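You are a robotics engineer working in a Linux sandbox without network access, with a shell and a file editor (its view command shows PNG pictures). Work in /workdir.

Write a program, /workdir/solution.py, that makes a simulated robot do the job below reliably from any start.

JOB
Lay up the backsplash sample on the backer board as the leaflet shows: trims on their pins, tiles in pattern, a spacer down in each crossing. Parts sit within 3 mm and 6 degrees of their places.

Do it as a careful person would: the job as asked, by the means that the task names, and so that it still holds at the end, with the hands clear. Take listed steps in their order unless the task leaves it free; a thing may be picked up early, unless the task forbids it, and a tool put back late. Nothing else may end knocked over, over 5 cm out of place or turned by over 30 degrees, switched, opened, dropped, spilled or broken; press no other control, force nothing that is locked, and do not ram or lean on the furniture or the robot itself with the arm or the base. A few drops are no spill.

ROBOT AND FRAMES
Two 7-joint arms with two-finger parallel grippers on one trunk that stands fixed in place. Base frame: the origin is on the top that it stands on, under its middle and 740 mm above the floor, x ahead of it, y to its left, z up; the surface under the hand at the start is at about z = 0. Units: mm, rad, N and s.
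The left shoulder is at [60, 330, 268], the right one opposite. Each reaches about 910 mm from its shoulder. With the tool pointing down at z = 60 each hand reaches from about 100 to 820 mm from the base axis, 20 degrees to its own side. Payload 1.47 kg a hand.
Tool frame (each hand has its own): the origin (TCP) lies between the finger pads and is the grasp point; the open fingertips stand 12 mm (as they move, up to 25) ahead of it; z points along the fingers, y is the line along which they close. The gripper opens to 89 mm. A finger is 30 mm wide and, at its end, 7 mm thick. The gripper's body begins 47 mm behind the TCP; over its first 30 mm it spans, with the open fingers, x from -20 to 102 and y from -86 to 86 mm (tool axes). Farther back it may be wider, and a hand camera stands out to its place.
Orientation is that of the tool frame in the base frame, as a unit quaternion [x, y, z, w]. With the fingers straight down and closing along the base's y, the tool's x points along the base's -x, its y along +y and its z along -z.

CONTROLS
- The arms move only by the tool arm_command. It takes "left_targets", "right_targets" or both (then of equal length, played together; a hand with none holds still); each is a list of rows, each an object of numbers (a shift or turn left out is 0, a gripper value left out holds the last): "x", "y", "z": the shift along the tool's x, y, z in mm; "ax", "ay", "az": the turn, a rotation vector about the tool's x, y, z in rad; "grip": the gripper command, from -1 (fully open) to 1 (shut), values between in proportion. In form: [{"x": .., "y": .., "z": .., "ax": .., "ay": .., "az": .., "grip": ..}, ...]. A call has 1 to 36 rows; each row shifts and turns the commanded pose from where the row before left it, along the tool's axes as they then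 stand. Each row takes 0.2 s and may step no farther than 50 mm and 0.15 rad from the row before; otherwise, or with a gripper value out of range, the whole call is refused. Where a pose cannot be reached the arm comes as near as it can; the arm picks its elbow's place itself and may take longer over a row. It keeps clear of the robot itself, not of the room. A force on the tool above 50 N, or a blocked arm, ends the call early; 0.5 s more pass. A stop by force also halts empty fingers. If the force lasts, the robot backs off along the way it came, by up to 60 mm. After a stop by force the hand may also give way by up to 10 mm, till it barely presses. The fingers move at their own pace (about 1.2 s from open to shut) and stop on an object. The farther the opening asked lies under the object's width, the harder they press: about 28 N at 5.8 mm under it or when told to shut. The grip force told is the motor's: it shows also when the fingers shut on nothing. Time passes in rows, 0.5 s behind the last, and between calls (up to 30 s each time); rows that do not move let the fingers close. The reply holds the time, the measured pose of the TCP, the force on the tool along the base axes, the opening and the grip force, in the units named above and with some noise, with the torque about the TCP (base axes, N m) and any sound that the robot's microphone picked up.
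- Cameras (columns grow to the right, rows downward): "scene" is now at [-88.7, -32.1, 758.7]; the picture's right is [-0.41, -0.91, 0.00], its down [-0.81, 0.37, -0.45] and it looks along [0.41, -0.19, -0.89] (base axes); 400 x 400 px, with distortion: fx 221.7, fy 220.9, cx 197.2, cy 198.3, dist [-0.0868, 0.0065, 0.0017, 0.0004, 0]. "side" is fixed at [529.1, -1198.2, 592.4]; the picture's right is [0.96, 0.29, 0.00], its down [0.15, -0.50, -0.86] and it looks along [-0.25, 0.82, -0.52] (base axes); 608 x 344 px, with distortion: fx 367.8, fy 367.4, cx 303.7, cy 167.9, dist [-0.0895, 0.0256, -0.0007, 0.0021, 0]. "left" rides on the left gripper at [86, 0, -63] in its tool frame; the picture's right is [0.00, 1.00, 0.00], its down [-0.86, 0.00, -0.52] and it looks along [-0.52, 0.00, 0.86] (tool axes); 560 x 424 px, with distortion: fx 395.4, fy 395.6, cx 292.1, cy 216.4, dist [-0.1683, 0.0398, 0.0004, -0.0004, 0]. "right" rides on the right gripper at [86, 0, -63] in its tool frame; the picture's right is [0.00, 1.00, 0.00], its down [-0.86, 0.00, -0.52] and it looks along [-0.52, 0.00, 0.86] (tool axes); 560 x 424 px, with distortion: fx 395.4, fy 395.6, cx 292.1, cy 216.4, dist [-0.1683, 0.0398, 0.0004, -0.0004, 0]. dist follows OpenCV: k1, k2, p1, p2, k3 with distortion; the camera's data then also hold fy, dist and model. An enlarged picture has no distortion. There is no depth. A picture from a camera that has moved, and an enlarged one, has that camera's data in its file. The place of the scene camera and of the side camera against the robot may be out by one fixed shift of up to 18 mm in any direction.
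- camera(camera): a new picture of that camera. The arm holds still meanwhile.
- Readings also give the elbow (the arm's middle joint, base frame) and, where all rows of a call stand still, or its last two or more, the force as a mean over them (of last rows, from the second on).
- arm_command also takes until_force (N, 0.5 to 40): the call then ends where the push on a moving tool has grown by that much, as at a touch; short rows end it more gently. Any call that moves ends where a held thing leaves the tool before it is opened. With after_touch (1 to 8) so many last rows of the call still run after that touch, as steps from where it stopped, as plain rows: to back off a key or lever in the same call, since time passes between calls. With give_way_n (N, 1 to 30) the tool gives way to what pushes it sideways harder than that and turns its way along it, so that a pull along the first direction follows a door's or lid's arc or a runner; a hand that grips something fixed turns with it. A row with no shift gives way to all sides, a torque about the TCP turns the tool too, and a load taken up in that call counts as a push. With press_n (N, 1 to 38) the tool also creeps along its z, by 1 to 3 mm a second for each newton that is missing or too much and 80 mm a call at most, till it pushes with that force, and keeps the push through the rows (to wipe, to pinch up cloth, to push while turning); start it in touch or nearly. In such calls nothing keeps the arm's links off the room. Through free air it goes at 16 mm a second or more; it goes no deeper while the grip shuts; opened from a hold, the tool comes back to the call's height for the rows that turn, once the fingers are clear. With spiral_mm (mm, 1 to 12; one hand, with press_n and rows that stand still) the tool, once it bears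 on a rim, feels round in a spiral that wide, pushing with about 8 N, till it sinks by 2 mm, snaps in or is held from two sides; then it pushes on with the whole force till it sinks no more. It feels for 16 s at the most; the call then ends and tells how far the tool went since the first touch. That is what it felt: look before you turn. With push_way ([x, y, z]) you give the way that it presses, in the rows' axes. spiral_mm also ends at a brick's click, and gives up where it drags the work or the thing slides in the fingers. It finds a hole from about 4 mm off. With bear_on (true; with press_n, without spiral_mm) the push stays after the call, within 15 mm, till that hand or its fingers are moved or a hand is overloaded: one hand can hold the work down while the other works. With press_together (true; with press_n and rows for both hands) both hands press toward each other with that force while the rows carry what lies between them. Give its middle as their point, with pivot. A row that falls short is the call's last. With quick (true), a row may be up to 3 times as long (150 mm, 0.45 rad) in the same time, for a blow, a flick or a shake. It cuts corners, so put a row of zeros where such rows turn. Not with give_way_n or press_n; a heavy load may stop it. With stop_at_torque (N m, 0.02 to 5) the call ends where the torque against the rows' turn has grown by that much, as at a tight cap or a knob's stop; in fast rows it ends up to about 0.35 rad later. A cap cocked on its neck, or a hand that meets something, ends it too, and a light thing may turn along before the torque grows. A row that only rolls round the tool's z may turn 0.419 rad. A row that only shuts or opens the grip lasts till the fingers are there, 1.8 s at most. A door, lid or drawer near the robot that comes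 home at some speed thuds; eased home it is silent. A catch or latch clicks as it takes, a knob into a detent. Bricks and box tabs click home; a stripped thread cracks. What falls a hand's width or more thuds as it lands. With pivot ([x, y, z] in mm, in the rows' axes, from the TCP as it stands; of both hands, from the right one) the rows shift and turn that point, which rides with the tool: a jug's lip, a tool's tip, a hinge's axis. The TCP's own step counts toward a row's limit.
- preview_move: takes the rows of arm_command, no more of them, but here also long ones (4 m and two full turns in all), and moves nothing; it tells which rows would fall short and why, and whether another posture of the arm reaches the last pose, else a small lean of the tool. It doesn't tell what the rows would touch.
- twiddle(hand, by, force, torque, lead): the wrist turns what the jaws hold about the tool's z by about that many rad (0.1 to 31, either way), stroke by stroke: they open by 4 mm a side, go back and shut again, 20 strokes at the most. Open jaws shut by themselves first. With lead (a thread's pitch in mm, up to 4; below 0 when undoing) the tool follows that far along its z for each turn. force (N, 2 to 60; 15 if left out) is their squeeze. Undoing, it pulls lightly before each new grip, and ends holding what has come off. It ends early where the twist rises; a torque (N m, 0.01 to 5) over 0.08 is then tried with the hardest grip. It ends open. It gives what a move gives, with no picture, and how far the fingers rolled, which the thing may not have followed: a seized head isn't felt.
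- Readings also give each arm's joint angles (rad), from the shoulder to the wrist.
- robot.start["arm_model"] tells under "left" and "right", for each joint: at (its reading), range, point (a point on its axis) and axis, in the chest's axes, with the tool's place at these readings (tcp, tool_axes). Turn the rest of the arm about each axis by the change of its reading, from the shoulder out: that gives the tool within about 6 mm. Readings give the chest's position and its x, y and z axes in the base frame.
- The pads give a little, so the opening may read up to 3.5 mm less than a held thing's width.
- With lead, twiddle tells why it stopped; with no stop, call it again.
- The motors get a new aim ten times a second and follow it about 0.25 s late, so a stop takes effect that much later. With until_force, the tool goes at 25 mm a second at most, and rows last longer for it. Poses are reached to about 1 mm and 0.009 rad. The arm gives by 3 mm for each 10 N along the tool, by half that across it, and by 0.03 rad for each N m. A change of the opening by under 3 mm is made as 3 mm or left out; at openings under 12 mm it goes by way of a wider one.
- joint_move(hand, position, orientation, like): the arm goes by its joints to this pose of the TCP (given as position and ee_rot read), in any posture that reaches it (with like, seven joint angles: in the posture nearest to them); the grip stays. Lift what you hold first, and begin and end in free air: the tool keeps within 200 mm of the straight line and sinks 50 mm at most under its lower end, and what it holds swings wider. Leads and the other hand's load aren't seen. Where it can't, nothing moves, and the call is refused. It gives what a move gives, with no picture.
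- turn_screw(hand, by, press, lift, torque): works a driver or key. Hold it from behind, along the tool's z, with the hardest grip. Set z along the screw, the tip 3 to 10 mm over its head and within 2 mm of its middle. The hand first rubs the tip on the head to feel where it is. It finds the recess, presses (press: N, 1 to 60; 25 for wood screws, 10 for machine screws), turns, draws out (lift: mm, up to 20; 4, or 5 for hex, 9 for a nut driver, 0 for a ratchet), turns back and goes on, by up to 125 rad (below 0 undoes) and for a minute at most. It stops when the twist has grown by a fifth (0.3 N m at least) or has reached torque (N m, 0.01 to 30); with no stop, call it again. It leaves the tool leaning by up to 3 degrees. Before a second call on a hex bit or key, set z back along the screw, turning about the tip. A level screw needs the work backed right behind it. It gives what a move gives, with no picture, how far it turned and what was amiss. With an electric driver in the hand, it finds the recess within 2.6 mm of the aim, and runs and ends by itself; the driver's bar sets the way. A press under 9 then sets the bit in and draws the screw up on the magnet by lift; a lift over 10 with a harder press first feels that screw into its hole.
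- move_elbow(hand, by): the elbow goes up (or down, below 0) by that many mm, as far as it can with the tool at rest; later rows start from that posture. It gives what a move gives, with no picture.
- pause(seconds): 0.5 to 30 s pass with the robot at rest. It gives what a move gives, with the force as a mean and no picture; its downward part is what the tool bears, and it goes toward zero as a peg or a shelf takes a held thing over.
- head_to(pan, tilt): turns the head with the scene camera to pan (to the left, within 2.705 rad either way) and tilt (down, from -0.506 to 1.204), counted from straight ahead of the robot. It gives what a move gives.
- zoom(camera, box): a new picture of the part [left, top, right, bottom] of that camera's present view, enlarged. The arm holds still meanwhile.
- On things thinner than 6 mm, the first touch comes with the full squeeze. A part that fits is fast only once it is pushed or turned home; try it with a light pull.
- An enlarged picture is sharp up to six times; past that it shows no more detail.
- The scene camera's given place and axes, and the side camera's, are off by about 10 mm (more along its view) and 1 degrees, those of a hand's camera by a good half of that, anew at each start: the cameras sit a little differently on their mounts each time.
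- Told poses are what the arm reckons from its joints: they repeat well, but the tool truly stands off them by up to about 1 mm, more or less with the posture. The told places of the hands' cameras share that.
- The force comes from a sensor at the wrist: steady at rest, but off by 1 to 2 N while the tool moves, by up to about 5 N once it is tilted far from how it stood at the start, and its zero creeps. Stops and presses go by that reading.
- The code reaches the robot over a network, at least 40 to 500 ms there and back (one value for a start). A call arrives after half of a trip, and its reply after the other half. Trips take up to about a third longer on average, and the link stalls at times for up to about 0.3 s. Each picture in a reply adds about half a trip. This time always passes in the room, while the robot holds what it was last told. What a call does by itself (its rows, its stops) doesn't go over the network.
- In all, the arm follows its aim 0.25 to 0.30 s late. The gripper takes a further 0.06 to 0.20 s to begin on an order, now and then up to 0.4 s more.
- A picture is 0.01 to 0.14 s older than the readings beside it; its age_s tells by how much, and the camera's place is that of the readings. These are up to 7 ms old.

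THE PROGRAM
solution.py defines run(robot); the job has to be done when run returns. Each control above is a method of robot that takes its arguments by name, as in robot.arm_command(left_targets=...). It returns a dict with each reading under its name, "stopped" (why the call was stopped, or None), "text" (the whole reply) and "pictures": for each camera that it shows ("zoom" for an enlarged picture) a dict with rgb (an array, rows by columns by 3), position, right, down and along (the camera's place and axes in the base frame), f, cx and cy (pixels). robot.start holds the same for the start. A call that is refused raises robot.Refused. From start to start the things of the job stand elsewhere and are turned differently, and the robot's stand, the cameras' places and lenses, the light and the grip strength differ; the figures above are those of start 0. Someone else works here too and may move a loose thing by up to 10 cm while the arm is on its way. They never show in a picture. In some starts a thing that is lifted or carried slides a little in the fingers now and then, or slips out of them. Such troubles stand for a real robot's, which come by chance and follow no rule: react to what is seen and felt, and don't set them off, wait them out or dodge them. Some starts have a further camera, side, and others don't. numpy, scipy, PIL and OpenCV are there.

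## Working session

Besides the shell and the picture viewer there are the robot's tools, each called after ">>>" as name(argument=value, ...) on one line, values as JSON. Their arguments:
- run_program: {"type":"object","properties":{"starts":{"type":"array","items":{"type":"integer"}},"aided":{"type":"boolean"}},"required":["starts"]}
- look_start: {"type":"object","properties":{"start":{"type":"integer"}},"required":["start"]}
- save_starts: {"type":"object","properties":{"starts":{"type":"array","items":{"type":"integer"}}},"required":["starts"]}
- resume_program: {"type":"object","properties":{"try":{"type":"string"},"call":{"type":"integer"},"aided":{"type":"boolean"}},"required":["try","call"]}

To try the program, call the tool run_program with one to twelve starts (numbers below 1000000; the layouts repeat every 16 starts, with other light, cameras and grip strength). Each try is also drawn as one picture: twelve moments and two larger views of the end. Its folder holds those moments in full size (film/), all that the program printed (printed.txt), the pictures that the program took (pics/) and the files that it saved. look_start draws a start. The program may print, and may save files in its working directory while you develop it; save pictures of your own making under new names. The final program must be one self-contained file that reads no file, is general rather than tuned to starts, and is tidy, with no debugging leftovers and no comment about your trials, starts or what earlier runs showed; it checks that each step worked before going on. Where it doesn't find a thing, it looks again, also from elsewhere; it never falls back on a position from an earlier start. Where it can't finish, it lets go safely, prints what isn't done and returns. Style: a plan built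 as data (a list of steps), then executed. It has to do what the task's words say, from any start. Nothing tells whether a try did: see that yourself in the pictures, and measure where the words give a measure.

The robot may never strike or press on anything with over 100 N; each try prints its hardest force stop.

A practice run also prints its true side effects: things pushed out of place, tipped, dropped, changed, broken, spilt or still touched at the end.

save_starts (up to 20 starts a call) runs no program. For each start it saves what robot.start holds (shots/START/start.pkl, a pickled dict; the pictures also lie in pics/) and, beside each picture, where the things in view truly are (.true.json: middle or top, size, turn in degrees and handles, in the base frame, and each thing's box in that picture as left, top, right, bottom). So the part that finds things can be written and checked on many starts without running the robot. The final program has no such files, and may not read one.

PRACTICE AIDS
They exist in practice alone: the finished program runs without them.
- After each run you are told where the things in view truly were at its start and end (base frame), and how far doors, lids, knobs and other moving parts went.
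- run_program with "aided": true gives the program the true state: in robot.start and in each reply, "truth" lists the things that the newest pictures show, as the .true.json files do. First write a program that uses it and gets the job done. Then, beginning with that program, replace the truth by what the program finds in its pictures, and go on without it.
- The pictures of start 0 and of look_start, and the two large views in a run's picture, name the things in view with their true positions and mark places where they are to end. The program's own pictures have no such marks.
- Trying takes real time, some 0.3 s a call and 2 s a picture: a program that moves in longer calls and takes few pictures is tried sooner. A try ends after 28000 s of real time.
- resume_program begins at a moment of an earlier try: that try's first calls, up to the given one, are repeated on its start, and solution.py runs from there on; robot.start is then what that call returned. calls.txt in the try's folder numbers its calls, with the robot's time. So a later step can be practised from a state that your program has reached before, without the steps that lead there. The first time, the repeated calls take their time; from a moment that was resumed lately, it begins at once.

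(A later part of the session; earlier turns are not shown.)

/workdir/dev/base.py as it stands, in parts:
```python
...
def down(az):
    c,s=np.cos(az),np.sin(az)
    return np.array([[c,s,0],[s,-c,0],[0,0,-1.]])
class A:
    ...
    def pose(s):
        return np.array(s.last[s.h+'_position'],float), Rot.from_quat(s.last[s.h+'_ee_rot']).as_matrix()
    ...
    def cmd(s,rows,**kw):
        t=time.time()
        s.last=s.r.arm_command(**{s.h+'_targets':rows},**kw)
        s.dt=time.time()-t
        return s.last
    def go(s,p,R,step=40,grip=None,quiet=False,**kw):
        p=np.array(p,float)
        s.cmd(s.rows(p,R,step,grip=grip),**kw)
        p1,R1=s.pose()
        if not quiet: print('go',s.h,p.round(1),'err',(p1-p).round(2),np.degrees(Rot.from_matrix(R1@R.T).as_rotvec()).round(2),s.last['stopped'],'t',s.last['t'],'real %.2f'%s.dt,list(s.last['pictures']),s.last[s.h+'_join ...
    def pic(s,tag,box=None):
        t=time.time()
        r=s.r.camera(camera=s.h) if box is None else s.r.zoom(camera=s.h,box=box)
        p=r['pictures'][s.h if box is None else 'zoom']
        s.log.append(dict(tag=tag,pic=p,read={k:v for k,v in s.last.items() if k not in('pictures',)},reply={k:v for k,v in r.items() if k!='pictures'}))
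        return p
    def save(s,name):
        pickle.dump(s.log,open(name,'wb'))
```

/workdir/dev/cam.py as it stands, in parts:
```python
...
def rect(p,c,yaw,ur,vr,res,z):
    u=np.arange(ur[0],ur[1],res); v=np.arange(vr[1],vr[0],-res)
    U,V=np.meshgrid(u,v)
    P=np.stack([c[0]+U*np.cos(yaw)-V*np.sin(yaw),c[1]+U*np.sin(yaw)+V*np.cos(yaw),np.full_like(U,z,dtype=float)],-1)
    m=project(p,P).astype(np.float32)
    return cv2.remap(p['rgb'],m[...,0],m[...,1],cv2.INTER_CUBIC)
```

View /tmp/a.png

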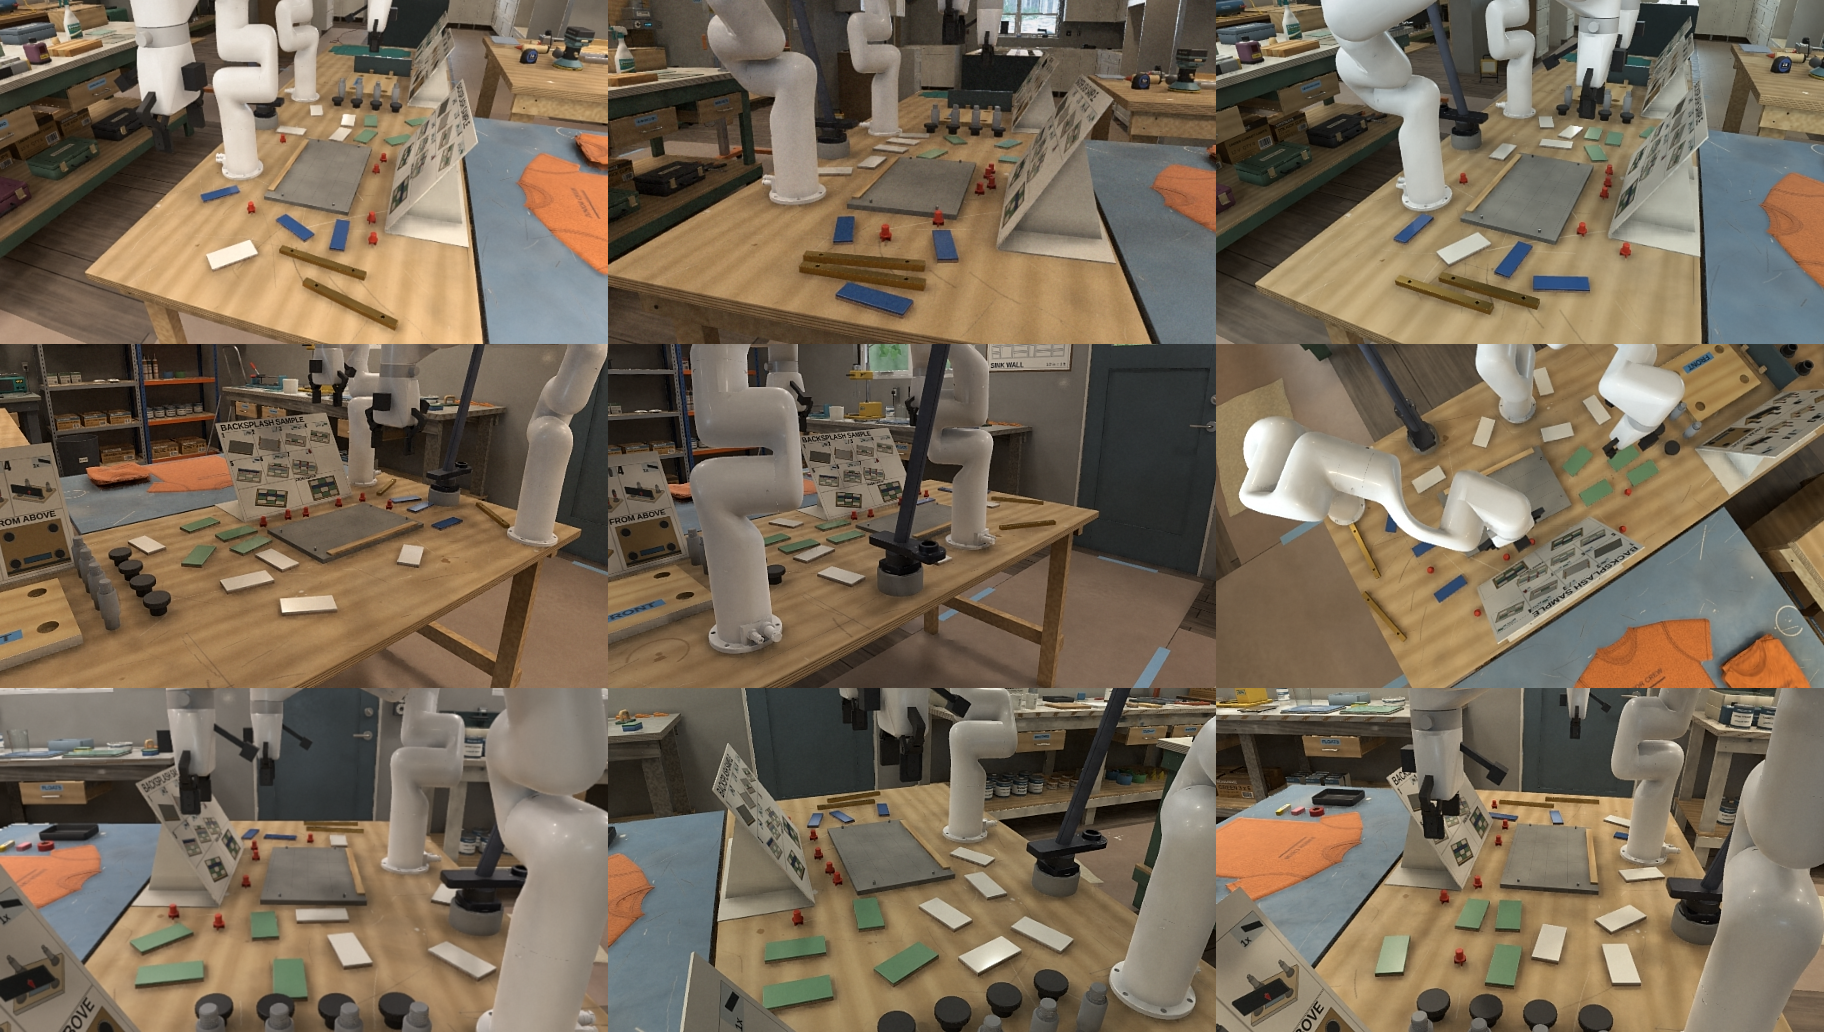

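```bash
cd /workdir && cat > dev/kin0.py <<'EOF'
def rotm(ax,a):
    K=np.array([[0,-ax[2],ax[1]],[ax[2],0,-ax[0]],[-ax[1],ax[0],0]])
    return np.eye(3)+np.sin(a)*K+(1-np.cos(a))*K@K
class Kin:
    def __init__(s,start,hand):
        m=start['arm_model'][hand]; c=np.array(start['chest position'])
        s.at=np.array(m['at']); s.lim=np.array(m['range']); s.pt=np.array(m['point'])+c
        s.ax=np.array(m['axis']); s.ax/=np.linalg.norm(s.ax,axis=1,keepdims=True)
        s.tcp=np.array(m['tcp'])+c; s.R=Rot.from_matrix(np.array(m['tool_axes']).T).as_matrix()
    def fk(s,q):
        R=np.eye(3);t=np.zeros(3);P=[];Ax=[]
        for i in range(7):
            P.append(R@s.pt[i]+t);Ax.append(R@s.ax[i])
            r=rotm(s.ax[i],q[i]-s.at[i]); t=t+R@(s.pt[i]-r@s.pt[i]); R=R@r
        return R@s.tcp+t,R@s.R,np.array(P),np.array(Ax)
    def ik(s,p,R,q,fix=(2,)):
        q=np.array(q,float)
        for it in range(100):
            p1,R1,P,Ax=s.fk(q)
            e=np.r_[(p-p1)/300,Rot.from_matrix(R@R1.T).as_rotvec()]
            if np.linalg.norm(e)<1e-5: return q
            J=np.r_[np.cross(Ax,p1-P).T/300,Ax.T]; J[:,list(fix)]=0
            d=J.T@np.linalg.solve(J@J.T+1e-4*np.eye(6),e)
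            q=np.clip(q+d*min(1,0.3/np.abs(d).max()),s.lim[:,0],s.lim[:,1])
        return None
EOF
cat > /tmp/t.py <<'EOF'
exec(open('/workdir/dev/base.py').read()); exec(open('/workdir/dev/kin0.py').read())
np.set_printoptions(precision=3,suppress=True,linewidth=200)
for s in (0,1,10):
  d=pickle.load(open(f'/workdir/shots/{s}/start.pkl','rb'))
  for h in ('left','right'):
    k=Kin(d,h); p,R,P,Ax=k.fk(np.zeros(7)); print(s,h,p,'\n',R.T.ravel(),'\n',P.ravel(),'\n',Ax.ravel())
log=pickle.load(open('/workdir/runs/003_start0/log.pkl','rb'))
d=pickle.load(open(f'/workdir/shots/0/start.pkl','rb'));k=Kin(d,'right')
for l in log:
    r=l['read'];p=l['pic'];R=Rot.from_quat(r['right_ee_rot']).as_matrix()
    print(R.T@(p['position']-r['right_position']),R.T@p['along'],R.T@p['right'],k.fk(r['right_joint angles'])[0]-r['right_position'],p['age_s'])
EOF
python3 /tmp/t.py
```

```text
0 left [ -41.141  330.143 1150.163] 
 [-1.  0. -0. -0. -1.  0. -0.  0.  1.] 
 [  59.9    330.1    267.9     59.9    330.1    267.9     59.876  330.077  560.964  112.433  330.109  560.897   34.947  330.064  903.374   34.947  330.064  903.374  -41.072  330.131 1000.362] 
 [ 0.  0. -1.  0.  1.  0.  0.  0. -1. -0.  1.  0.  0.  0. -1. -0.  1. -0.  0. -0. -1.]
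0 right [ -41.116 -329.942 1150.279] 
 [-1. -0. -0.  0. -1.  0. -0.  0.  1.] 
 [  59.9   -329.9    267.9     59.9   -329.9    267.9     59.908 -329.895  560.986  112.396 -329.911  560.935   34.827 -329.882  903.481   34.827 -329.882  903.481  -41.113 -329.95  1000.479] 
 [ 0.  0.  1. -0.  1.  0. -0. -0.  1. -0.  1. -0. -0.  0.  1. -0.  1. -0. -0.  0.  1.]
1 left [ -41.148  329.958 1150.27 ] 
 [-1.  0. -0. -0. -1. -0. -0. -0.  1.] 
 [  60.     330.     268.      60.     330.     268.      59.969  329.982  561.012  112.468  329.979  560.997   34.943  329.956  903.513   34.943  329.956  903.513  -41.088  330.015 1000.47 ] 
 [ 0.  0. -1.  0.  1.  0.  0. -0. -1.  0.  1. -0. -0.  0. -1.  0.  1.  0.  0.  0. -1.]
1 right [ -41.115 -329.838 1150.203] 
 [-1.  0. -0. -0. -1.  0. -0.  0.  1.] 
 [  60.    -330.     268.      60.    -330.     268.      59.979 -330.016  561.019  112.496 -330.007  560.983   34.919 -329.995  903.426   34.919 -329.995  903.426  -41.103 -329.88  1000.403] 
 [ 0.  0.  1.  0.  1.  0. -0.  0.  1.  0.  1. -0. -0.  0.  1.  0.  1. -0. -0.  0.  1.]
10 left [ -41.222  329.922 1150.351] 
 [-1.  0. -0. -0. -1. -0. -0. -0.  1.] 
 [  59.8    330.     268.      59.8    330.     268.      59.8    329.998  561.016  112.306  330.027  561.016   34.8    330.     903.539   34.8    330.     903.539  -41.19   329.933 1000.551] 
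 [ 0.  0. -1. -0.  1.  0. -0. -0. -1. -0.  1.  0.  0.  0. -1.  0.  1.  0.  0.  0. -1.]
10 right [ -41.206 -329.999 1150.289] 
 [-1. -0.  0.  0. -1. -0.  0. -0.  1.] 
 [  59.8   -330.     268.      59.8   -330.     268.      59.756 -329.995  561.075  112.253 -330.019  560.995   34.722 -329.98   903.487   34.722 -329.98   903.487  -41.295 -329.977 1000.489] 
 [ 0.  0.  1. -0.  1.  0.  0. -0.  1.  0.  1.  0.  0.  0.  1. -0.  1.  0.  0. -0.  1.]
[ 86.337  -0.409 -63.949] [-0.518  0.     0.855] [-0.  1. -0.] [ 0.004  0.002 -0.122] 0.035
[ 86.483  -0.039 -63.751] [-0.518  0.     0.855] [-0.  1. -0.] [-0.187  0.668 -0.11 ] 0.041
[ 86.479  -0.415 -64.047] [-0.518  0.001  0.856] [ 0.001  1.    -0.   ] [-0.28  -0.152 -0.103] 0.038
[ 86.219  -0.482 -63.685] [-0.516  0.     0.856] [0.002 1.    0.001] [-0.376  0.257 -0.36 ] 0.031
[ 86.101  -0.365 -63.944] [-0.518  0.001  0.855] [ 0.     1.    -0.001] [-0.265 -0.054 -0.087] 0.05
[ 86.158  -0.322 -63.948] [-0.517  0.001  0.856] [ 0.001  1.    -0.   ] [-0.044  0.493 -0.239] 0.026
[ 86.467  -0.806 -63.796] [-0.517  0.001  0.856] [ 0.     1.    -0.001] [-0.391  0.2   -0.239] 0.029
[ 86.345  -0.301 -64.065] [-0.517  0.001  0.856] [-0.     1.    -0.001] [ 0.092 -0.041 -0.153] 0.038
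[ 86.328  -0.2   -63.643] [-0.518  0.001  0.856] [-0.     1.    -0.001] [-0.06   0.472 -0.136] 0.055
[ 86.055  -0.34  -63.711] [-0.519 -0.001  0.855] [-0.001  1.     0.001] [-0.309 -0.211 -0.369] 0.027
[ 86.433  -0.48  -63.925] [-0.518  0.002  0.856] [ 0.001  1.    -0.001] [0.223 0.661 0.167] 0.03
```

```bash
cd /workdir && cat >> dev/kin0.py <<'EOF'
def wrap(a): return (a+np.pi)%(2*np.pi)-np.pi
def canon(k,h,p,R):
    sg=1 if h=='right' else -1
    b=np.arctan2(p[1]-k.pt[0][1],p[0]-k.pt[0][0]); az=np.arctan2(R[1,0],R[0,0])
    return k.ik(np.array(p,float),R,[sg*b,0,0,2.0,0,1.2,sg*wrap(b-az)])
def jm(a,k,p,R,q=None):
    p=np.array(p,float)
    if q is None: q=canon(k,a.h,p,R)
    t=time.time()
    try:
        a.last=a.r.joint_move(hand=a.h,position=[float(x) for x in p],orientation=[float(x) for x in Rot.from_matrix(R).as_quat()],like=[float(x) for x in q])
    except a.r.Refused as e:
        print('refused',p,e); return False
    p1,R1=a.pose()
    print('jm',a.h,p.round(1),'err',(p1-p).round(2),np.degrees(Rot.from_matrix(R1@R.T).as_rotvec()).round(2),a.last['stopped'],'t',a.last['t'],'real %.2f'%(time.time()-t),'want',np.round(q,2),'got',a.last[a.h+'_joint angles'])
    return True
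EOF
cat dev/base.py dev/kin0.py > solution.py; cat >> solution.py <<'EOF'
def run(robot):
    np.set_printoptions(precision=3,suppress=True,linewidth=200)
    a=A(robot,'right'); k=Kin(robot.start,'right')
    D=np.radians
    jm(a,k,[250,-600,280],down(D(-90)))
    for az,p in ((-90,[310,-200,260]),(0,[310,-274,230]),(90,[310,-350,260])):
        jm(a,k,p,down(D(az)))
        a.pic('b%d'%az)
        a.cmd([{}]); print('   still',a.pose()[0]-p)
        a.pic('b%d'%az)
    for az,p in ((90,[300,-160,100]),(90,[300,-430,130]),(0,[300,-400,100]),(0,[290,-140,100]),(-90,[300,-100,130]),(-90,[300,-380,100])):
        a.go(p,down(D(az)))
        a.cmd([{}]); print('   still',a.pose()[0]-p)
        a.pic('b%d'%az)
    # touch the board and the table
    for g in (-1,-0.5,-0.12,0.25,0.65,0.75,1):
        a.go([300,-274,50],down(D(-90)))
        a.cmd([{'grip':g}])
        print(g,a.last['right_width'],a.last['t'])
        a.cmd([{'z':10}]*4,until_force=2)
        print('touch',g,a.last['right_width'],a.pose()[0],a.last['right_ft_force'],a.last['stopped'],a.last['t'])
        if g in(-1,1): print(a.last['text'])
        a.cmd([{}]*2)
        print('   after',a.pose()[0],a.last['right_ft_force'])
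        if g in (-0.12,0.65,1): a.pic('f%.2f'%g)
    a.go([300,-274,60],down(D(-90)))
    a.go([200,-50,60],down(D(0)))
    a.go([215,40,40],down(D(0)))
    a.cmd([{'z':10}]*4,until_force=2)
    print('touch table',a.pose()[0],a.last['right_ft_force'],a.last['stopped'],a.last['t'])
    a.go([215,40,100],down(D(0)),grip=-1)
    # spacer close-ups
    for az,p in ((40,[115,-120,50]),(70,[115,-120,50]),(100,[115,-120,50]),(100,[115,-120,30])):
        a.go(p,down(D(az)))
        a.cmd([{}])
        P=a.pic('s')
        a.pic('sz',box=[200,200,390,345] if p[2]>40 else [190,270,400,424])
    a.go([200,-120,150],down(D(60)))
    a.save('log.pkl')
EOF
```

```text
(no output)
```

>>> run_program(starts=[0])

```text
start 0: the program ran to its end; ended at 128 s after 84 calls; force stops 0; side effects: none; picture: runs/004_start0/film.png
truly, at the start (base frame, mm): backer board middle [301.0, -274.0, 11.0], turned -91.0 degrees; edge trim middle [466.0, -729.0, 6.0], turned 75.0 degrees; edge trim middle [390.0, -641.0, 6.0], turned -98.0 degrees; wall tile middle [197.0, -677.0, 5.0], turned 45.0 degrees; wall tile middle [565.0, 188.0, 5.0], turned 39.0 degrees; wall tile middle [299.0, 120.0, 5.0], turned -84.0 degrees; wall tile middle [505.0, 5.0, 5.0], turned -139.0 degrees; wall tile middle [297.0, -14.0, 5.0], turned -99.0 degrees; wall tile middle [383.0, 140.0, 5.0], turned -82.0 degrees; liner tile middle [409.0, -542.0, 5.0], turned -86.0 degrees; liner tile middle [59.0, -472.0, 5.0], turned 44.0 degrees; liner tile middle [299.0, -547.0, 5.0], turned 150.0 degrees; wall tile middle [152.0, 182.0, 5.0], turned 108.0 degrees; wall tile middle [386.0, -1.0, 5.0], turned -106.0 degrees; wall tile middle [116.0, -33.0, 5.0], turned 180.0 degrees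; cross spacer middle [115.0, -120.0, 14.0], turned 1.0 degrees
truly, at the end (base frame, mm): backer board middle [301.0, -274.0, 11.0], turned -91.0 degrees; edge trim middle [466.0, -729.0, 6.0], turned 75.0 degrees; edge trim middle [390.0, -641.0, 6.0], turned -98.0 degrees; wall tile middle [197.0, -677.0, 5.0], turned 45.0 degrees; wall tile middle [565.0, 188.0, 5.0], turned 39.0 degrees; wall tile middle [299.0, 120.0, 5.0], turned -84.0 degrees; wall tile middle [505.0, 5.0, 5.0], turned -139.0 degrees; wall tile middle [297.0, -14.0, 5.0], turned -99.0 degrees; wall tile middle [383.0, 140.0, 5.0], turned -82.0 degrees; liner tile middle [409.0, -542.0, 5.0], turned -86.0 degrees; liner tile middle [59.0, -472.0, 5.0], turned 44.0 degrees; liner tile middle [299.0, -547.0, 5.0], turned 150.0 degrees; wall tile middle [152.0, 182.0, 5.0], turned 108.0 degrees; wall tile middle [386.0, -1.0, 5.0], turned -106.0 degrees; wall tile middle [116.0, -33.0, 5.0], turned 180.0 degrees; cross spacer middle [115.0, -120.0, 14.0], turned 1.0 degrees
 -0.162, 0.093, 1.97, 0.017, 1.33, -2.449]
left_elbow: [61.0, 323.9, 565.9]
right_position: [299.8, -274.0, 36.9]
right_ee_rot: [-0.707, 0.707, 0.0, 0.0]
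right_ft_force: [-3.2, -1.4, 7.9]
right_wrist_torque: [0.1, 0.14, 0.07]
right_width: 0.0
right_grasp_force: 21.1
right_joint angles: [-0.374, -0.401, 0.787, 3.005, 0.606, 0.506, 1.4]
right_elbow: [-0.8, -265.8, 552.0]
right joints allow a turn about the tool's z of: [0.175, -5.585]
chest position: [-0.1, 0.1, 267.9]
chest axes: [[1.0, 0.0, 0.0], [0.0, 1.0, 0.0], [0.0, 0.0, 1.0]]
head pan, tilt: [-0.422, 1.1]
stopped in row 3 (right hand): the force on the tool changed by as much as was asked; the commanded pose now lies on the row's line, as far along as the tool got
   after [ 299.7 -273.9   36.9] [0.1, 0.1, 0.2]
go right [ 300. -274.   60.] err [-0.4  0.6  0.2] [-0.08 -0.24 -0.  ] None t 97.5 real 1.37 [] [-0.335, -0.543, 0.735, 2.997, 0.602, 0.653, 1.398] 0.0 [0.1, 0.1, 0.1]
go right [200. -50.  60.] err [-0.9 -0.7 -0.2] [-0.11 -0.11  0.34] None t 101.3 real 3.20 [] [0.216, -0.293, 0.976, 2.786, 0.452, 0.572, 0.778] 0.0 [0.2, -0.1, 0.0]
go right [215.  40.  40.] err [ 1.   1.  -0.1] [0.   0.34 0.  ] None t 103.0 real 1.56 [] [0.154, 0.274, 0.976, 2.478, -0.429, 0.55, 1.484] 0.0 [0.0, -0.1, -0.1]
touch table [216.1  39.8  24.4] [0.1, 0.2, 0.3] stopped in row 3 (right hand): the force on the tool changed by as much as was asked; the commanded pose now lies on the row's line, as far along as the tool got 105.0
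go right [215.  40. 100.] err [-0.6  0.2 -0.2] [ 0.11 -0.11  0.  ] None t 106.6 real 1.35 [] [-0.044, -0.054, 1.222, 2.471, 0.077, 0.688, 1.119] 67.1 [0.4, -0.6, -0.1]
go right [ 115. -120.   50.] err [-0.4 -0.1 -0.3] [ 0.15 -0.07 -0.23] None t 109.3 real 2.03 [] [0.937, -0.595, 0.578, 3.105, 0.552, 0.623, 0.276] 88.9 [0.3, 0.0, -0.2]
go right [ 115. -120.   50.] err [ 0.1 -0.1 -0.2] [-0.25 -0.04  0.05] None t 114.0 real 1.59 [] [1.011, -0.569, 0.463, 3.108, 0.438, 0.602, -0.185] 88.9 [0.1, 0.0, -0.1]
go right [ 115. -120.   50.] err [-0.1 -0.3  0. ] [-0.07 -0.09  0.3 ] None t 118.7 real 1.45 [] [1.093, -0.56, 0.347, 3.117, 0.33, 0.583, -0.639] 88.9 [0.0, -0.1, -0.2]
go right [ 115. -120.   30.] err [-0.1 -0.2  0.9] [0.13 0.34 0.14] None t 122.6 real 0.90 [] [1.094, -0.435, 0.347, 3.126, 0.351, 0.449, -0.654] 88.9 [0.1, -0.1, -0.1]
go right [ 200. -120.  150.] err [ 0.2 -0.1  0.7] [ 0.    0.   -0.41] None t 127.6 real 1.66 [] [0.707, -0.733, 0.286, 2.868, 0.225, 0.998, -0.244] 88.9 [0.0, 0.0, -0.1]
```

```bash
cd /workdir && cat runs/004_start0/printed.txt | cut -c1-260
```

```text
jm right [ 250. -600.  280.] err [ 0.3 -0.2 -0.9] [-0.    0.16 -0.  ] None t 2.3 real 1.72 want [-0.96 -0.51  0.    2.36 -0.    1.28  0.61] got [-0.92, -0.504, -0.03, 2.365, -0.017, 1.283, 0.63]
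jm right [ 310. -200.  260.] err [ 0.1  0.2 -0.1] [-0.08  0.08 -0.08] None t 5.2 real 2.19 want [ 0.48 -0.68  0.    2.54 -0.    1.29  2.05] got [0.492, -0.682, -0.009, 2.538, -0.007, 1.288, 2.059]
   still [ 0.1  0.2 -0.2]
jm right [ 310. -274.  230.] err [ 0.3 -0.6 -0.3] [0.23 0.   0.  ] None t 11.3 real 2.61 want [ 0.22 -0.78  0.    2.68 -0.    1.24  0.22] got [0.209, -0.78, 0.003, 2.679, 0.007, 1.243, 0.211]
   still [ 0.2 -0.4 -0.4]
jm right [ 310. -350.  260.] err [ 0.4  0.3 -0.1] [-0.24  0.08  0.08] None t 17.2 real 2.48 want [-0.08 -0.81  0.    2.61 -0.    1.35 -1.65] got [-0.052, -0.808, -0.017, 2.606, -0.016, 1.344, -1.634]
   still [ 0.3  0.4 -0.2]
go right [ 300. -160.  100.] err [-0.9  0.4  0.5] [ 0.24 -0.08 -0.16] None t 22.5 real 1.95 [] [0.22, -0.426, 0.436, 2.827, 0.274, 0.719, -1.154] 88.9 [-0.2, -0.1, 0.0]
   still [-0.8  0.2  0.7]
go right [ 300. -430.  130.] err [ 0.5 -0.1  0.9] [ 0.16 -0.    0.  ] None t 27.0 real 1.85 [] [-0.272, -0.627, -0.134, 2.885, -0.098, 0.883, -1.892] 88.9 [0.1, -0.1, 0.0]
   still [0.8 0.1 1. ]
go right [ 300. -400.  100.] err [ 0.5 -0.3  0.8] [-0.46  0.23 -0.11] None t 32.8 real 2.50 [] [-0.504, -0.602, 0.271, 2.96, 0.204, 0.777, -0.426] 88.9 [0.0, -0.2, 0.0]
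   still [ 0.4 -0.2  0.6]
go right [ 290. -140.  100.] err [-0.9  0.7 -0.7] [-0.46  0.11  0.  ] None t 37.2 real 1.60 [] [-0.098, -0.518, 0.859, 2.786, 0.546, 0.798, 0.286] 88.9 [0.3, 0.0, 0.1]
   still [-0.1  0.4  0.2]
go right [ 300. -100.  130.] err [ 0.4 -0.7 -0.3] [ 0.    0.   -0.16] None t 43.0 real 2.58 [] [-0.403, -0.731, 1.14, 2.615, 0.777, 1.045, 1.728] 88.9 [0.1, -0.2, -0.2]
   still [ 0.1 -0.3 -0.4]
go right [ 300. -380.  100.] err [-0.1 -0.6 -0.3] [ 0.16  0.   -0.  ] None t 47.7 real 1.99 [] [-0.696, -0.693, 0.583, 2.96, 0.489, 0.85, 1.007] 88.9 [0.1, -0.1, -0.2]
   still [ 0.  -0.2 -0.3]
go right [ 300. -274.   50.] err [-0.3  0.1 -0.1] [-0.24  0.08 -0.  ] None t 51.3 real 1.35 [] [-0.44, -0.518, 0.869, 2.988, 0.693, 0.627, 1.335] 88.9 [0.1, -0.1, 0.0]
-1 88.9 52.5
touch -1 88.9 [ 299.7 -274.1   25. ] [0.0, -0.6, 1.2] stopped in row 4 (right hand): the force on the tool changed by as much as was asked; the commanded pose now lies on the row's line, as far along as the tool got 55.2
t: 55.2
left_position: [388.6, 48.7, 313.7]
left_ee_rot: [0.0, 1.0, -0.001, 0.001]
left_ft_force: [0.1, -0.3, -0.3]
left_wrist_torque: [0.04, 0.02, 0.01]
left_width: 88.9
left_grasp_force: 0.0
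left_joint angles: [0.606, -0.162, 0.093, 1.97, 0.017, 1.33, -2.449]
left_elbow: [61.0, 323.9, 565.9]
right_position: [299.7, -274.1, 25.0]
right_ee_rot: [-0.706, 0.708, 0.0, 0.0]
right_ft_force: [0.0, -0.6, 1.2]
right_wrist_torque: [-0.01, 0.08, 0.03]
right_width: 88.9
right_grasp_force: 0.0
right_joint angles: [-0.412, -0.326, 0.829, 3.009, 0.606, 0.428, 1.4]
right_elbow: [20.1, -269.9, 557.0]
right joints allow a turn about the tool's z of: [0.0, -5.585]
chest position: [-0.1, 0.1, 267.9]
chest axes: [[1.0, 0.0, 0.0], [0.0, 1.0, 0.0], [0.0, 0.0, 1.0]]
head pan, tilt: [-0.422, 1.1]
stopped in row 4 (right hand): the force on the tool changed by as much as was asked; the commanded pose now lies on the row's line, as far along as the tool got
   after [ 299.8 -273.9   25. ] [-0.2, -0.1, 0.9]
go right [ 300. -274.   50.] err [-0.1  0.5 -0.3] [ 0.   -0.16 -0.  ] None t 57.9 real 1.05 [] [-0.361, -0.483, 0.771, 2.998, 0.616, 0.592, 1.389] 88.9 [-0.1, 0.1, -0.4]
-0.5 66.7 59.5
touch -0.5 67.1 [ 300.1 -273.8   32. ] [-0.3, 0.0, 1.2] stopped in row 3 (right hand): the force on the tool changed by as much as was asked; the commanded pose now lies on the row's line, as far along as the tool got 61.6
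   after [ 300.2 -273.8   32. ] [-0.2, -0.5, 1.4]
go right [ 300. -274.   50.] err [-0.4 -0.5  0. ] [ 0.   -0.16 -0.  ] None t 64.2 real 0.95 [] [-0.358, -0.487, 0.764, 3.0, 0.614, 0.595, 1.388] 66.7 [0.1, -0.2, -0.1]
-0.12 49.9 65.8
touch -0.12 44.1 [ 301.2 -274.    36.2] [-0.3, 1.8, 3.4] stopped in row 3 (right hand): the force on the tool changed by as much as was asked; the commanded pose now lies on the row's line, as far along as the tool got 67.8
   after [ 300.  -274.6   35.3] [0.2, -0.3, 0.3]
go right [ 300. -274.   50.] err [0.4 0.2 0.3] [ 0.  0. -0.] None t 71.2 real 1.25 [] [-0.361, -0.482, 0.764, 2.995, 0.607, 0.595, 1.393] 49.9 [0.3, -0.1, -0.2]
0.25 33.1 72.8
touch 0.25 33.1 [ 300.4 -274.2   37.5] [0.2, -0.3, 0.3] stopped in row 3 (right hand): the force on the tool changed by as much as was asked; the commanded pose now lies on the row's line, as far along as the tool got 74.9
   after [ 300.5 -274.1   37.6] [0.0, 0.0, 0.0]
go right [ 300. -274.   50.] err [-0.5 -0.1  0.1] [-0.08  0.08 -0.  ] None t 77.5 real 0.95 [] [-0.356, -0.483, 0.763, 2.998, 0.607, 0.593, 1.393] 33.1 [0.0, -0.2, -0.1]
0.65 15.2 79.2
touch 0.65 15.2 [ 300.5 -274.    37.7] [0.0, -0.4, 1.5] stopped in row 3 (right hand): the force on the tool changed by as much as was asked; the commanded pose now lies on the row's line, as far along as the tool got 81.1
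   after [ 299.6 -273.4   37.7] [0.1, 0.3, 0.0]
go right [ 300. -274.   50.] err [-0.4 -0.2  0. ] [-0.08  0.08 -0.  ] None t 84.6 real 1.27 [] [-0.356, -0.482, 0.759, 2.998, 0.606, 0.593, 1.393] 15.2 [0.2, 0.0, 0.0]
0.75 11.3 86.0
touch 0.75 11.3 [ 300.5 -274.4   37.4] [-0.1, -0.6, 0.7] stopped in row 2 (right hand): the force on the tool changed by as much as was asked; the commanded pose now lies on the row's line, as far along as the tool got 87.9
   after [ 300.6 -274.3   37.4] [0.0, -0.4, 0.3]
go right [ 300. -274.   50.] err [0.  0.2 0.5] [ 0.08 -0.08 -0.16] None t 90.5 real 1.03 [] [-0.351, -0.485, 0.757, 3.0, 0.607, 0.593, 1.395] 11.3 [0.2, -0.1, -0.1]
1 0.0 92.2
touch 1 0.0 [ 299.8 -274.    36.9] [-3.2, -1.4, 7.9] stopped in row 3 (right hand): the force on the tool changed by as much as was asked; the commanded pose now lies on the row's line, as far along as the tool got 94.1
t: 94.1
left_position: [388.6, 48.7, 313.6]
left_ee_rot: [0.0, 1.0, -0.001, 0.001]
left_ft_force: [0.0, -0.2, -0.3]
left_wrist_torque: [0.02, 0.0, 0.02]
left_width: 88.9
left_grasp_force: 0.1
left_joint angles: [0.606, -0.162, 0.093, 1.97, 0.017, 1.33, -2.449]
left_elbow: [61.0, 323.9, 565.9]
right_position: [299.8, -274.0, 36.9]
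right_ee_rot: [-0.707, 0.707, 0.0, 0.0]
right_ft_force: [-3.2, -1.4, 7.9]
right_wrist_torque: [0.1, 0.14, 0.07]
right_width: 0.0
right_grasp_force: 21.1
right_joint angles: [-0.374, -0.401, 0.787, 3.005, 0.606, 0.506, 1.4]
right_elbow: [-0.8, -265.8, 552.0]
right joints allow a turn about the tool's z of: [0.175, -5.585]
chest position: [-0.1, 0.1, 267.9]
chest axes: [[1.0, 0.0, 0.0], [0.0, 1.0, 0.0], [0.0, 0.0, 1.0]]
head pan, tilt: [-0.422, 1.1]
stopped in row 3 (right hand): the force on the tool changed by as much as was asked; the commanded pose now lies on the row's line, as far along as the tool got
   after [ 299.7 -273.9   36.9] [0.1, 0.1, 0.2]
go right [ 300. -274.   60.] err [-0.4  0.6  0.2] [-0.08 -0.24 -0.  ] None t 97.5 real 1.37 [] [-0.335, -0.543, 0.735, 2.997, 0.602, 0.653, 1.398] 0.0 [0.1, 0.1, 0.1]
go right [200. -50.  60.] err [-0.9 -0.7 -0.2] [-0.11 -0.11  0.34] None t 101.3 real 3.20 [] [0.216, -0.293, 0.976, 2.786, 0.452, 0.572, 0.778] 0.0 [0.2, -0.1, 0.0]
go right [215.  40.  40.] err [ 1.   1.  -0.1] [0.   0.34 0.  ] None t 103.0 real 1.56 [] [0.154, 0.274, 0.976, 2.478, -0.429, 0.55, 1.484] 0.0 [0.0, -0.1, -0.1]
touch table [216.1  39.8  24.4] [0.1, 0.2, 0.3] stopped in row 3 (right hand): the force on the tool changed by as much as was asked; the commanded pose now lies on the row's line, as far along as the tool got 105.0
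go right [215.  40. 100.] err [-0.6  0.2 -0.2] [ 0.11 -0.11  0.  ] None t 106.6 real 1.35 [] [-0.044, -0.054, 1.222, 2.471, 0.077, 0.688, 1.119] 67.1 [0.4, -0.6, -0.1]
go right [ 115. -120.   50.] err [-0.4 -0.1 -0.3] [ 0.15 -0.07 -0.23] None t 109.3 real 2.03 [] [0.937, -0.595, 0.578, 3.105, 0.552, 0.623, 0.276] 88.9 [0.3, 0.0, -0.2]
go right [ 115. -120.   50.] err [ 0.1 -0.1 -0.2] [-0.25 -0.04  0.05] None t 114.0 real 1.59 [] [1.011, -0.569, 0.463, 3.108, 0.438, 0.602, -0.185] 88.9 [0.1, 0.0, -0.1]
go right [ 115. -120.   50.] err [-0.1 -0.3  0. ] [-0.07 -0.09  0.3 ] None t 118.7 real 1.45 [] [1.093, -0.56, 0.347, 3.117, 0.33, 0.583, -0.639] 88.9 [0.0, -0.1, -0.2]
go right [ 115. -120.   30.] err [-0.1 -0.2  0.9] [0.13 0.34 0.14] None t 122.6 real 0.90 [] [1.094, -0.435, 0.347, 3.126, 0.351, 0.449, -0.654] 88.9 [0.1, -0.1, -0.1]
go right [ 200. -120.  150.] err [ 0.2 -0.1  0.7] [ 0.    0.   -0.41] None t 127.6 real 1.66 [] [0.707, -0.733, 0.286, 2.868, 0.225, 0.998, -0.244] 88.9 [0.0, 0.0, -0.1]
```

```bash
cd /workdir && cat > dev/sheet.py <<'EOF'
from PIL import Image, ImageDraw
import numpy as np
def sheet(ims,cols=3,out='/tmp/a.png',labels=None,scale=1):
    ims=[Image.fromarray(np.ascontiguousarray(i)) if not isinstance(i,Image.Image) else i for i in ims]
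    if scale!=1: ims=[i.resize((int(i.size[0]*scale),int(i.size[1]*scale)),Image.LANCZOS) for i in ims]
    w=max(i.size[0] for i in ims);h=max(i.size[1] for i in ims)
    W=Image.new('RGB',(w*cols,h*((len(ims)+cols-1)//cols)))
    for n,i in enumerate(ims):
        W.paste(i,((n%cols)*w,(n//cols)*h))
        if labels: ImageDraw.Draw(W).text(((n%cols)*w+3,(n//cols)*h+3),str(labels[n]),fill=(0,255,255))
    W.save(out)
EOF
cat > /tmp/t.py <<'EOF'
import sys; sys.path.insert(0,'/workdir/dev')
from sheet import *
import pickle
log=pickle.load(open('/workdir/runs/004_start0/log.pkl','rb'))
print([(i,l['tag']) for i,l in enumerate(log)])
sheet([log[i]['pic']['rgb'] for i in (1,3,5,6,7,8,9,10,11,12,13,14)])
sheet([log[i]['pic']['rgb'] for i in (15,16,18,20,21,22)],out='/tmp/b.png')
EOF
python3 /tmp/t.py
```

```text
[(0, 'b-90'), (1, 'b-90'), (2, 'b0'), (3, 'b0'), (4, 'b90'), (5, 'b90'), (6, 'b90'), (7, 'b90'), (8, 'b0'), (9, 'b0'), (10, 'b-90'), (11, 'b-90'), (12, 'f-0.12'), (13, 'f0.65'), (14, 'f1.00'), (15, 's'), (16, 'sz'), (17, 's'), (18, 'sz'), (19, 's'), (20, 'sz'), (21, 's'), (22, 'sz')]
```

View /tmp/a.png

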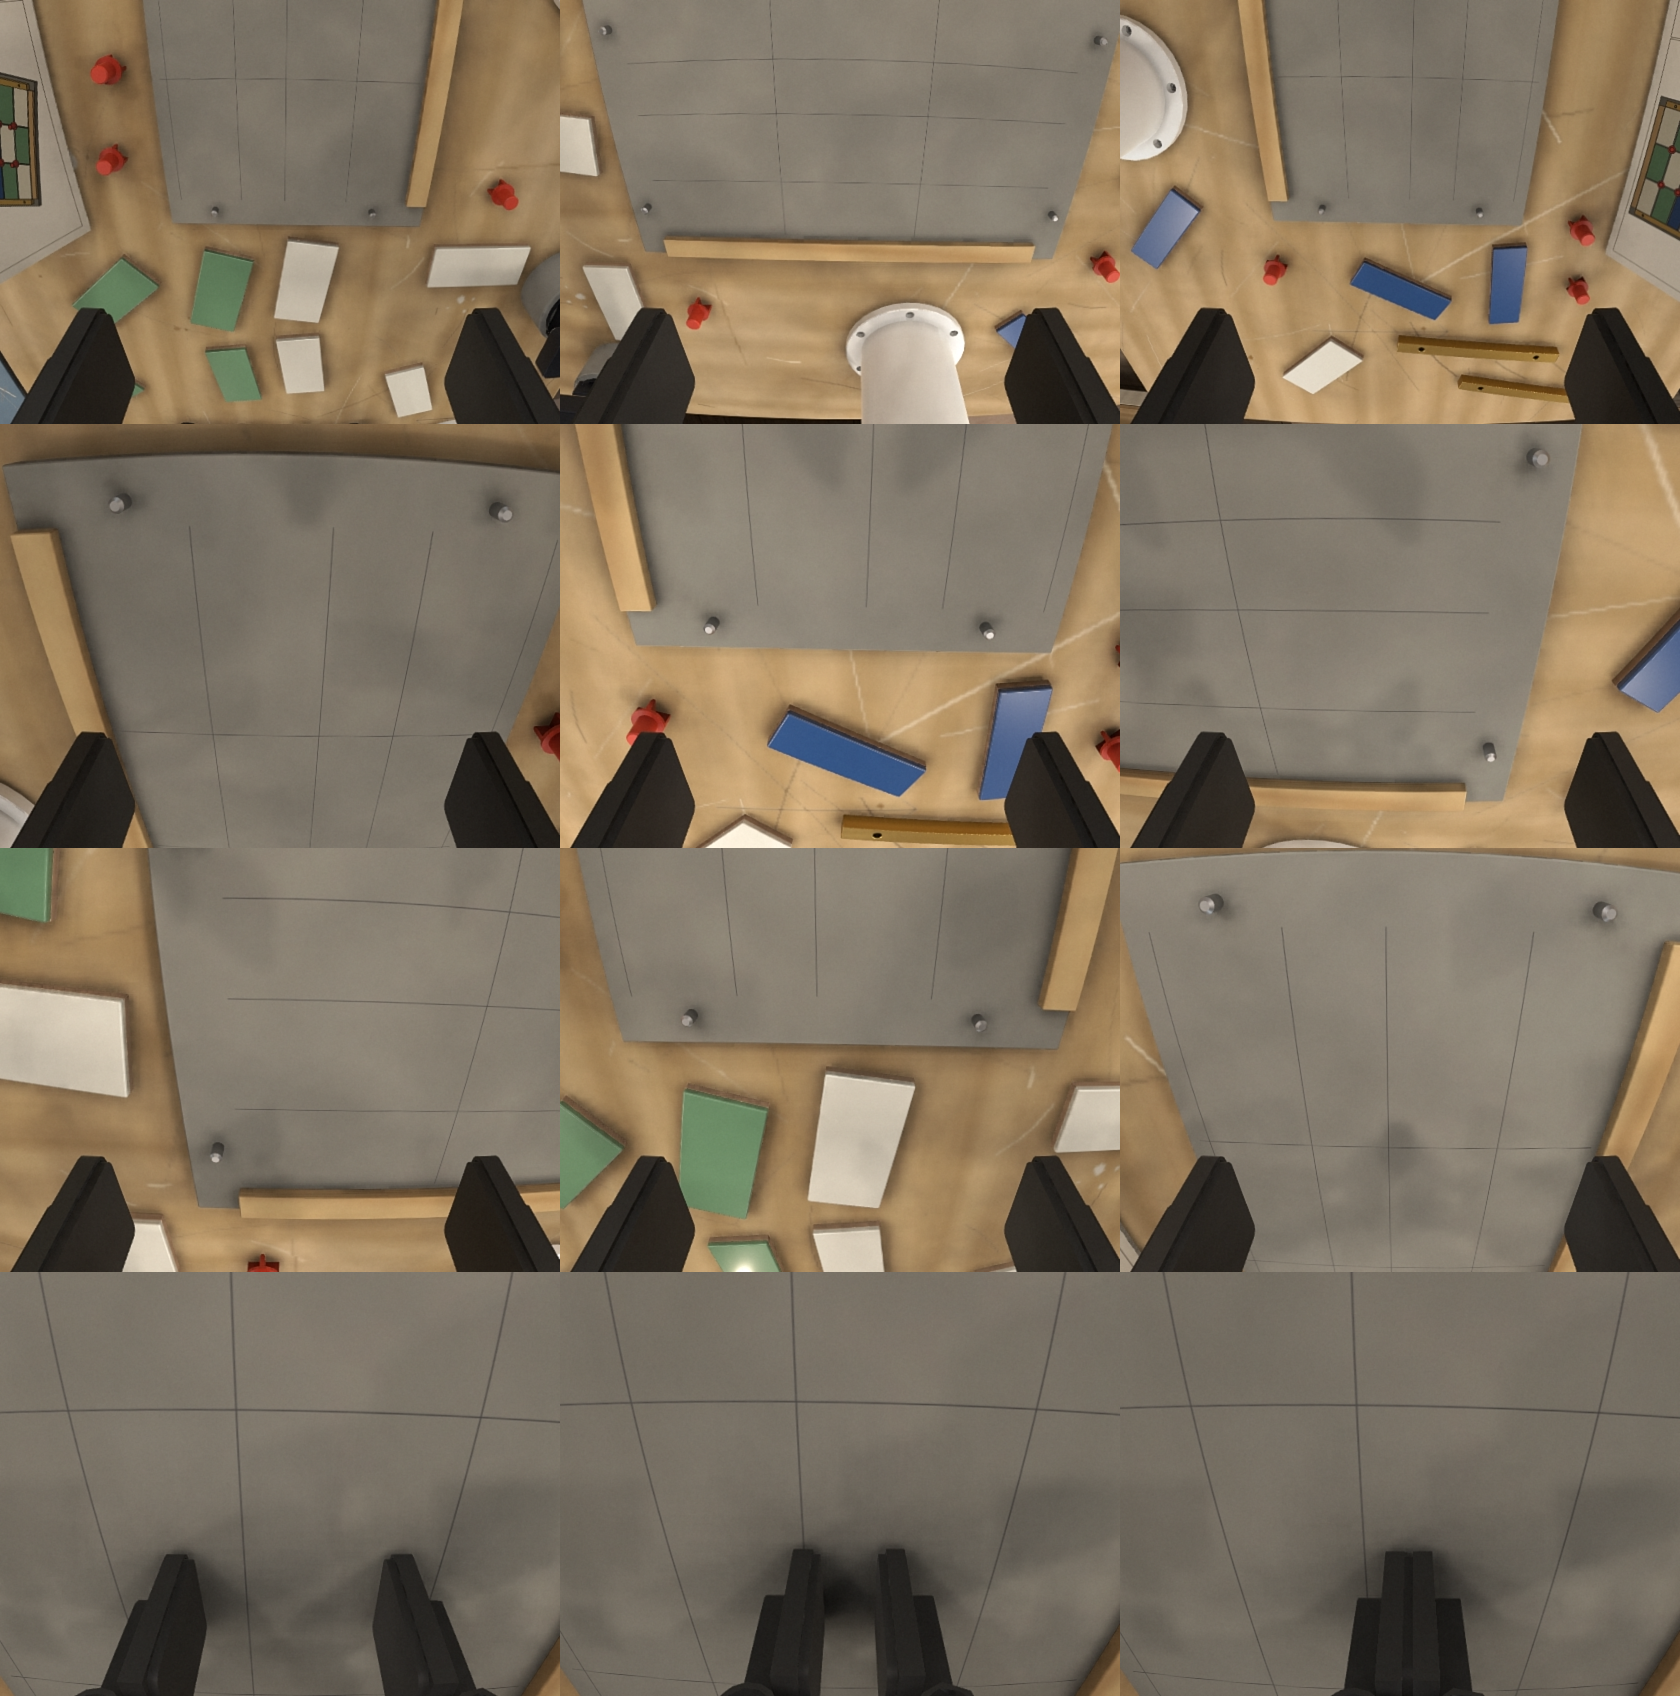

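View /tmp/b.png

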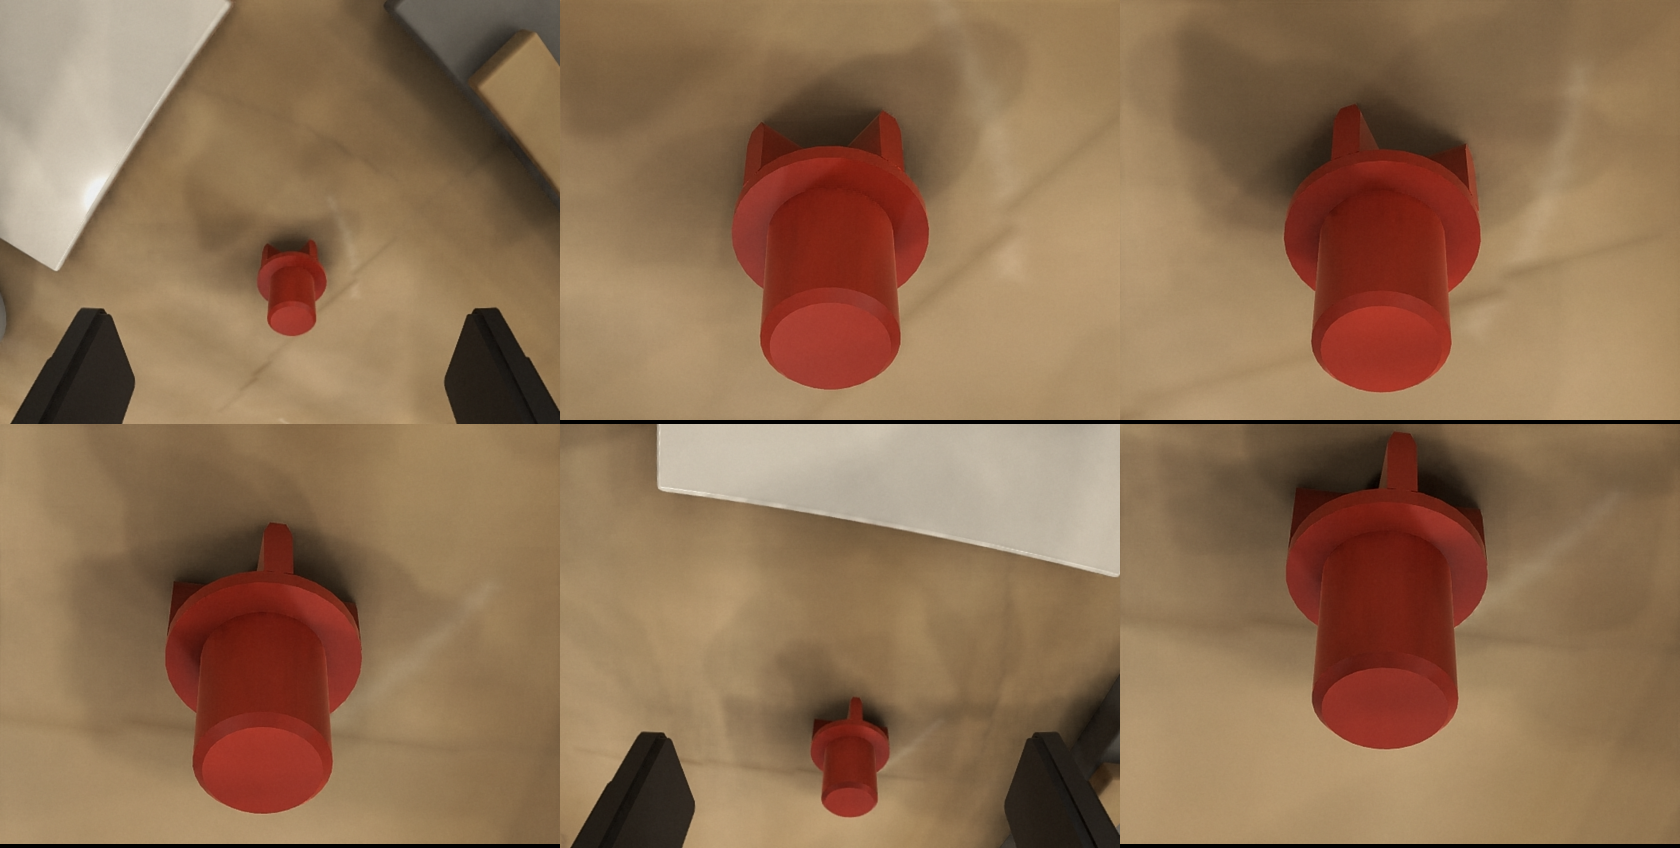

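```bash
cd /workdir && cat > /tmp/t.py <<'EOF'
import sys; sys.path.insert(0,'/workdir/dev')
from sheet import *
from cam import *
import pickle
log=pickle.load(open('/workdir/runs/004_start0/log.pkl','rb'))
ims=[]
for i in (1,3,5,6,8,11):
    im=rect(log[i]['pic'],[301,-274],np.radians(-91),(-200,200),(-130,130),0.5,12).copy()
    for u in range(-200,200,20): cv2.line(im,(int((u+200)*2),0),(int((u+200)*2),10 if u else 30),(0,255,255),1)
    for v in range(-120,130,20): cv2.line(im,(0,int((130-v)*2)),(10 if v else 30,int((130-v)*2)),(0,255,255),1)
    ims.append(im)
sheet(ims,2)
EOF
python3 /tmp/t.py
```

```text
(no output)
```

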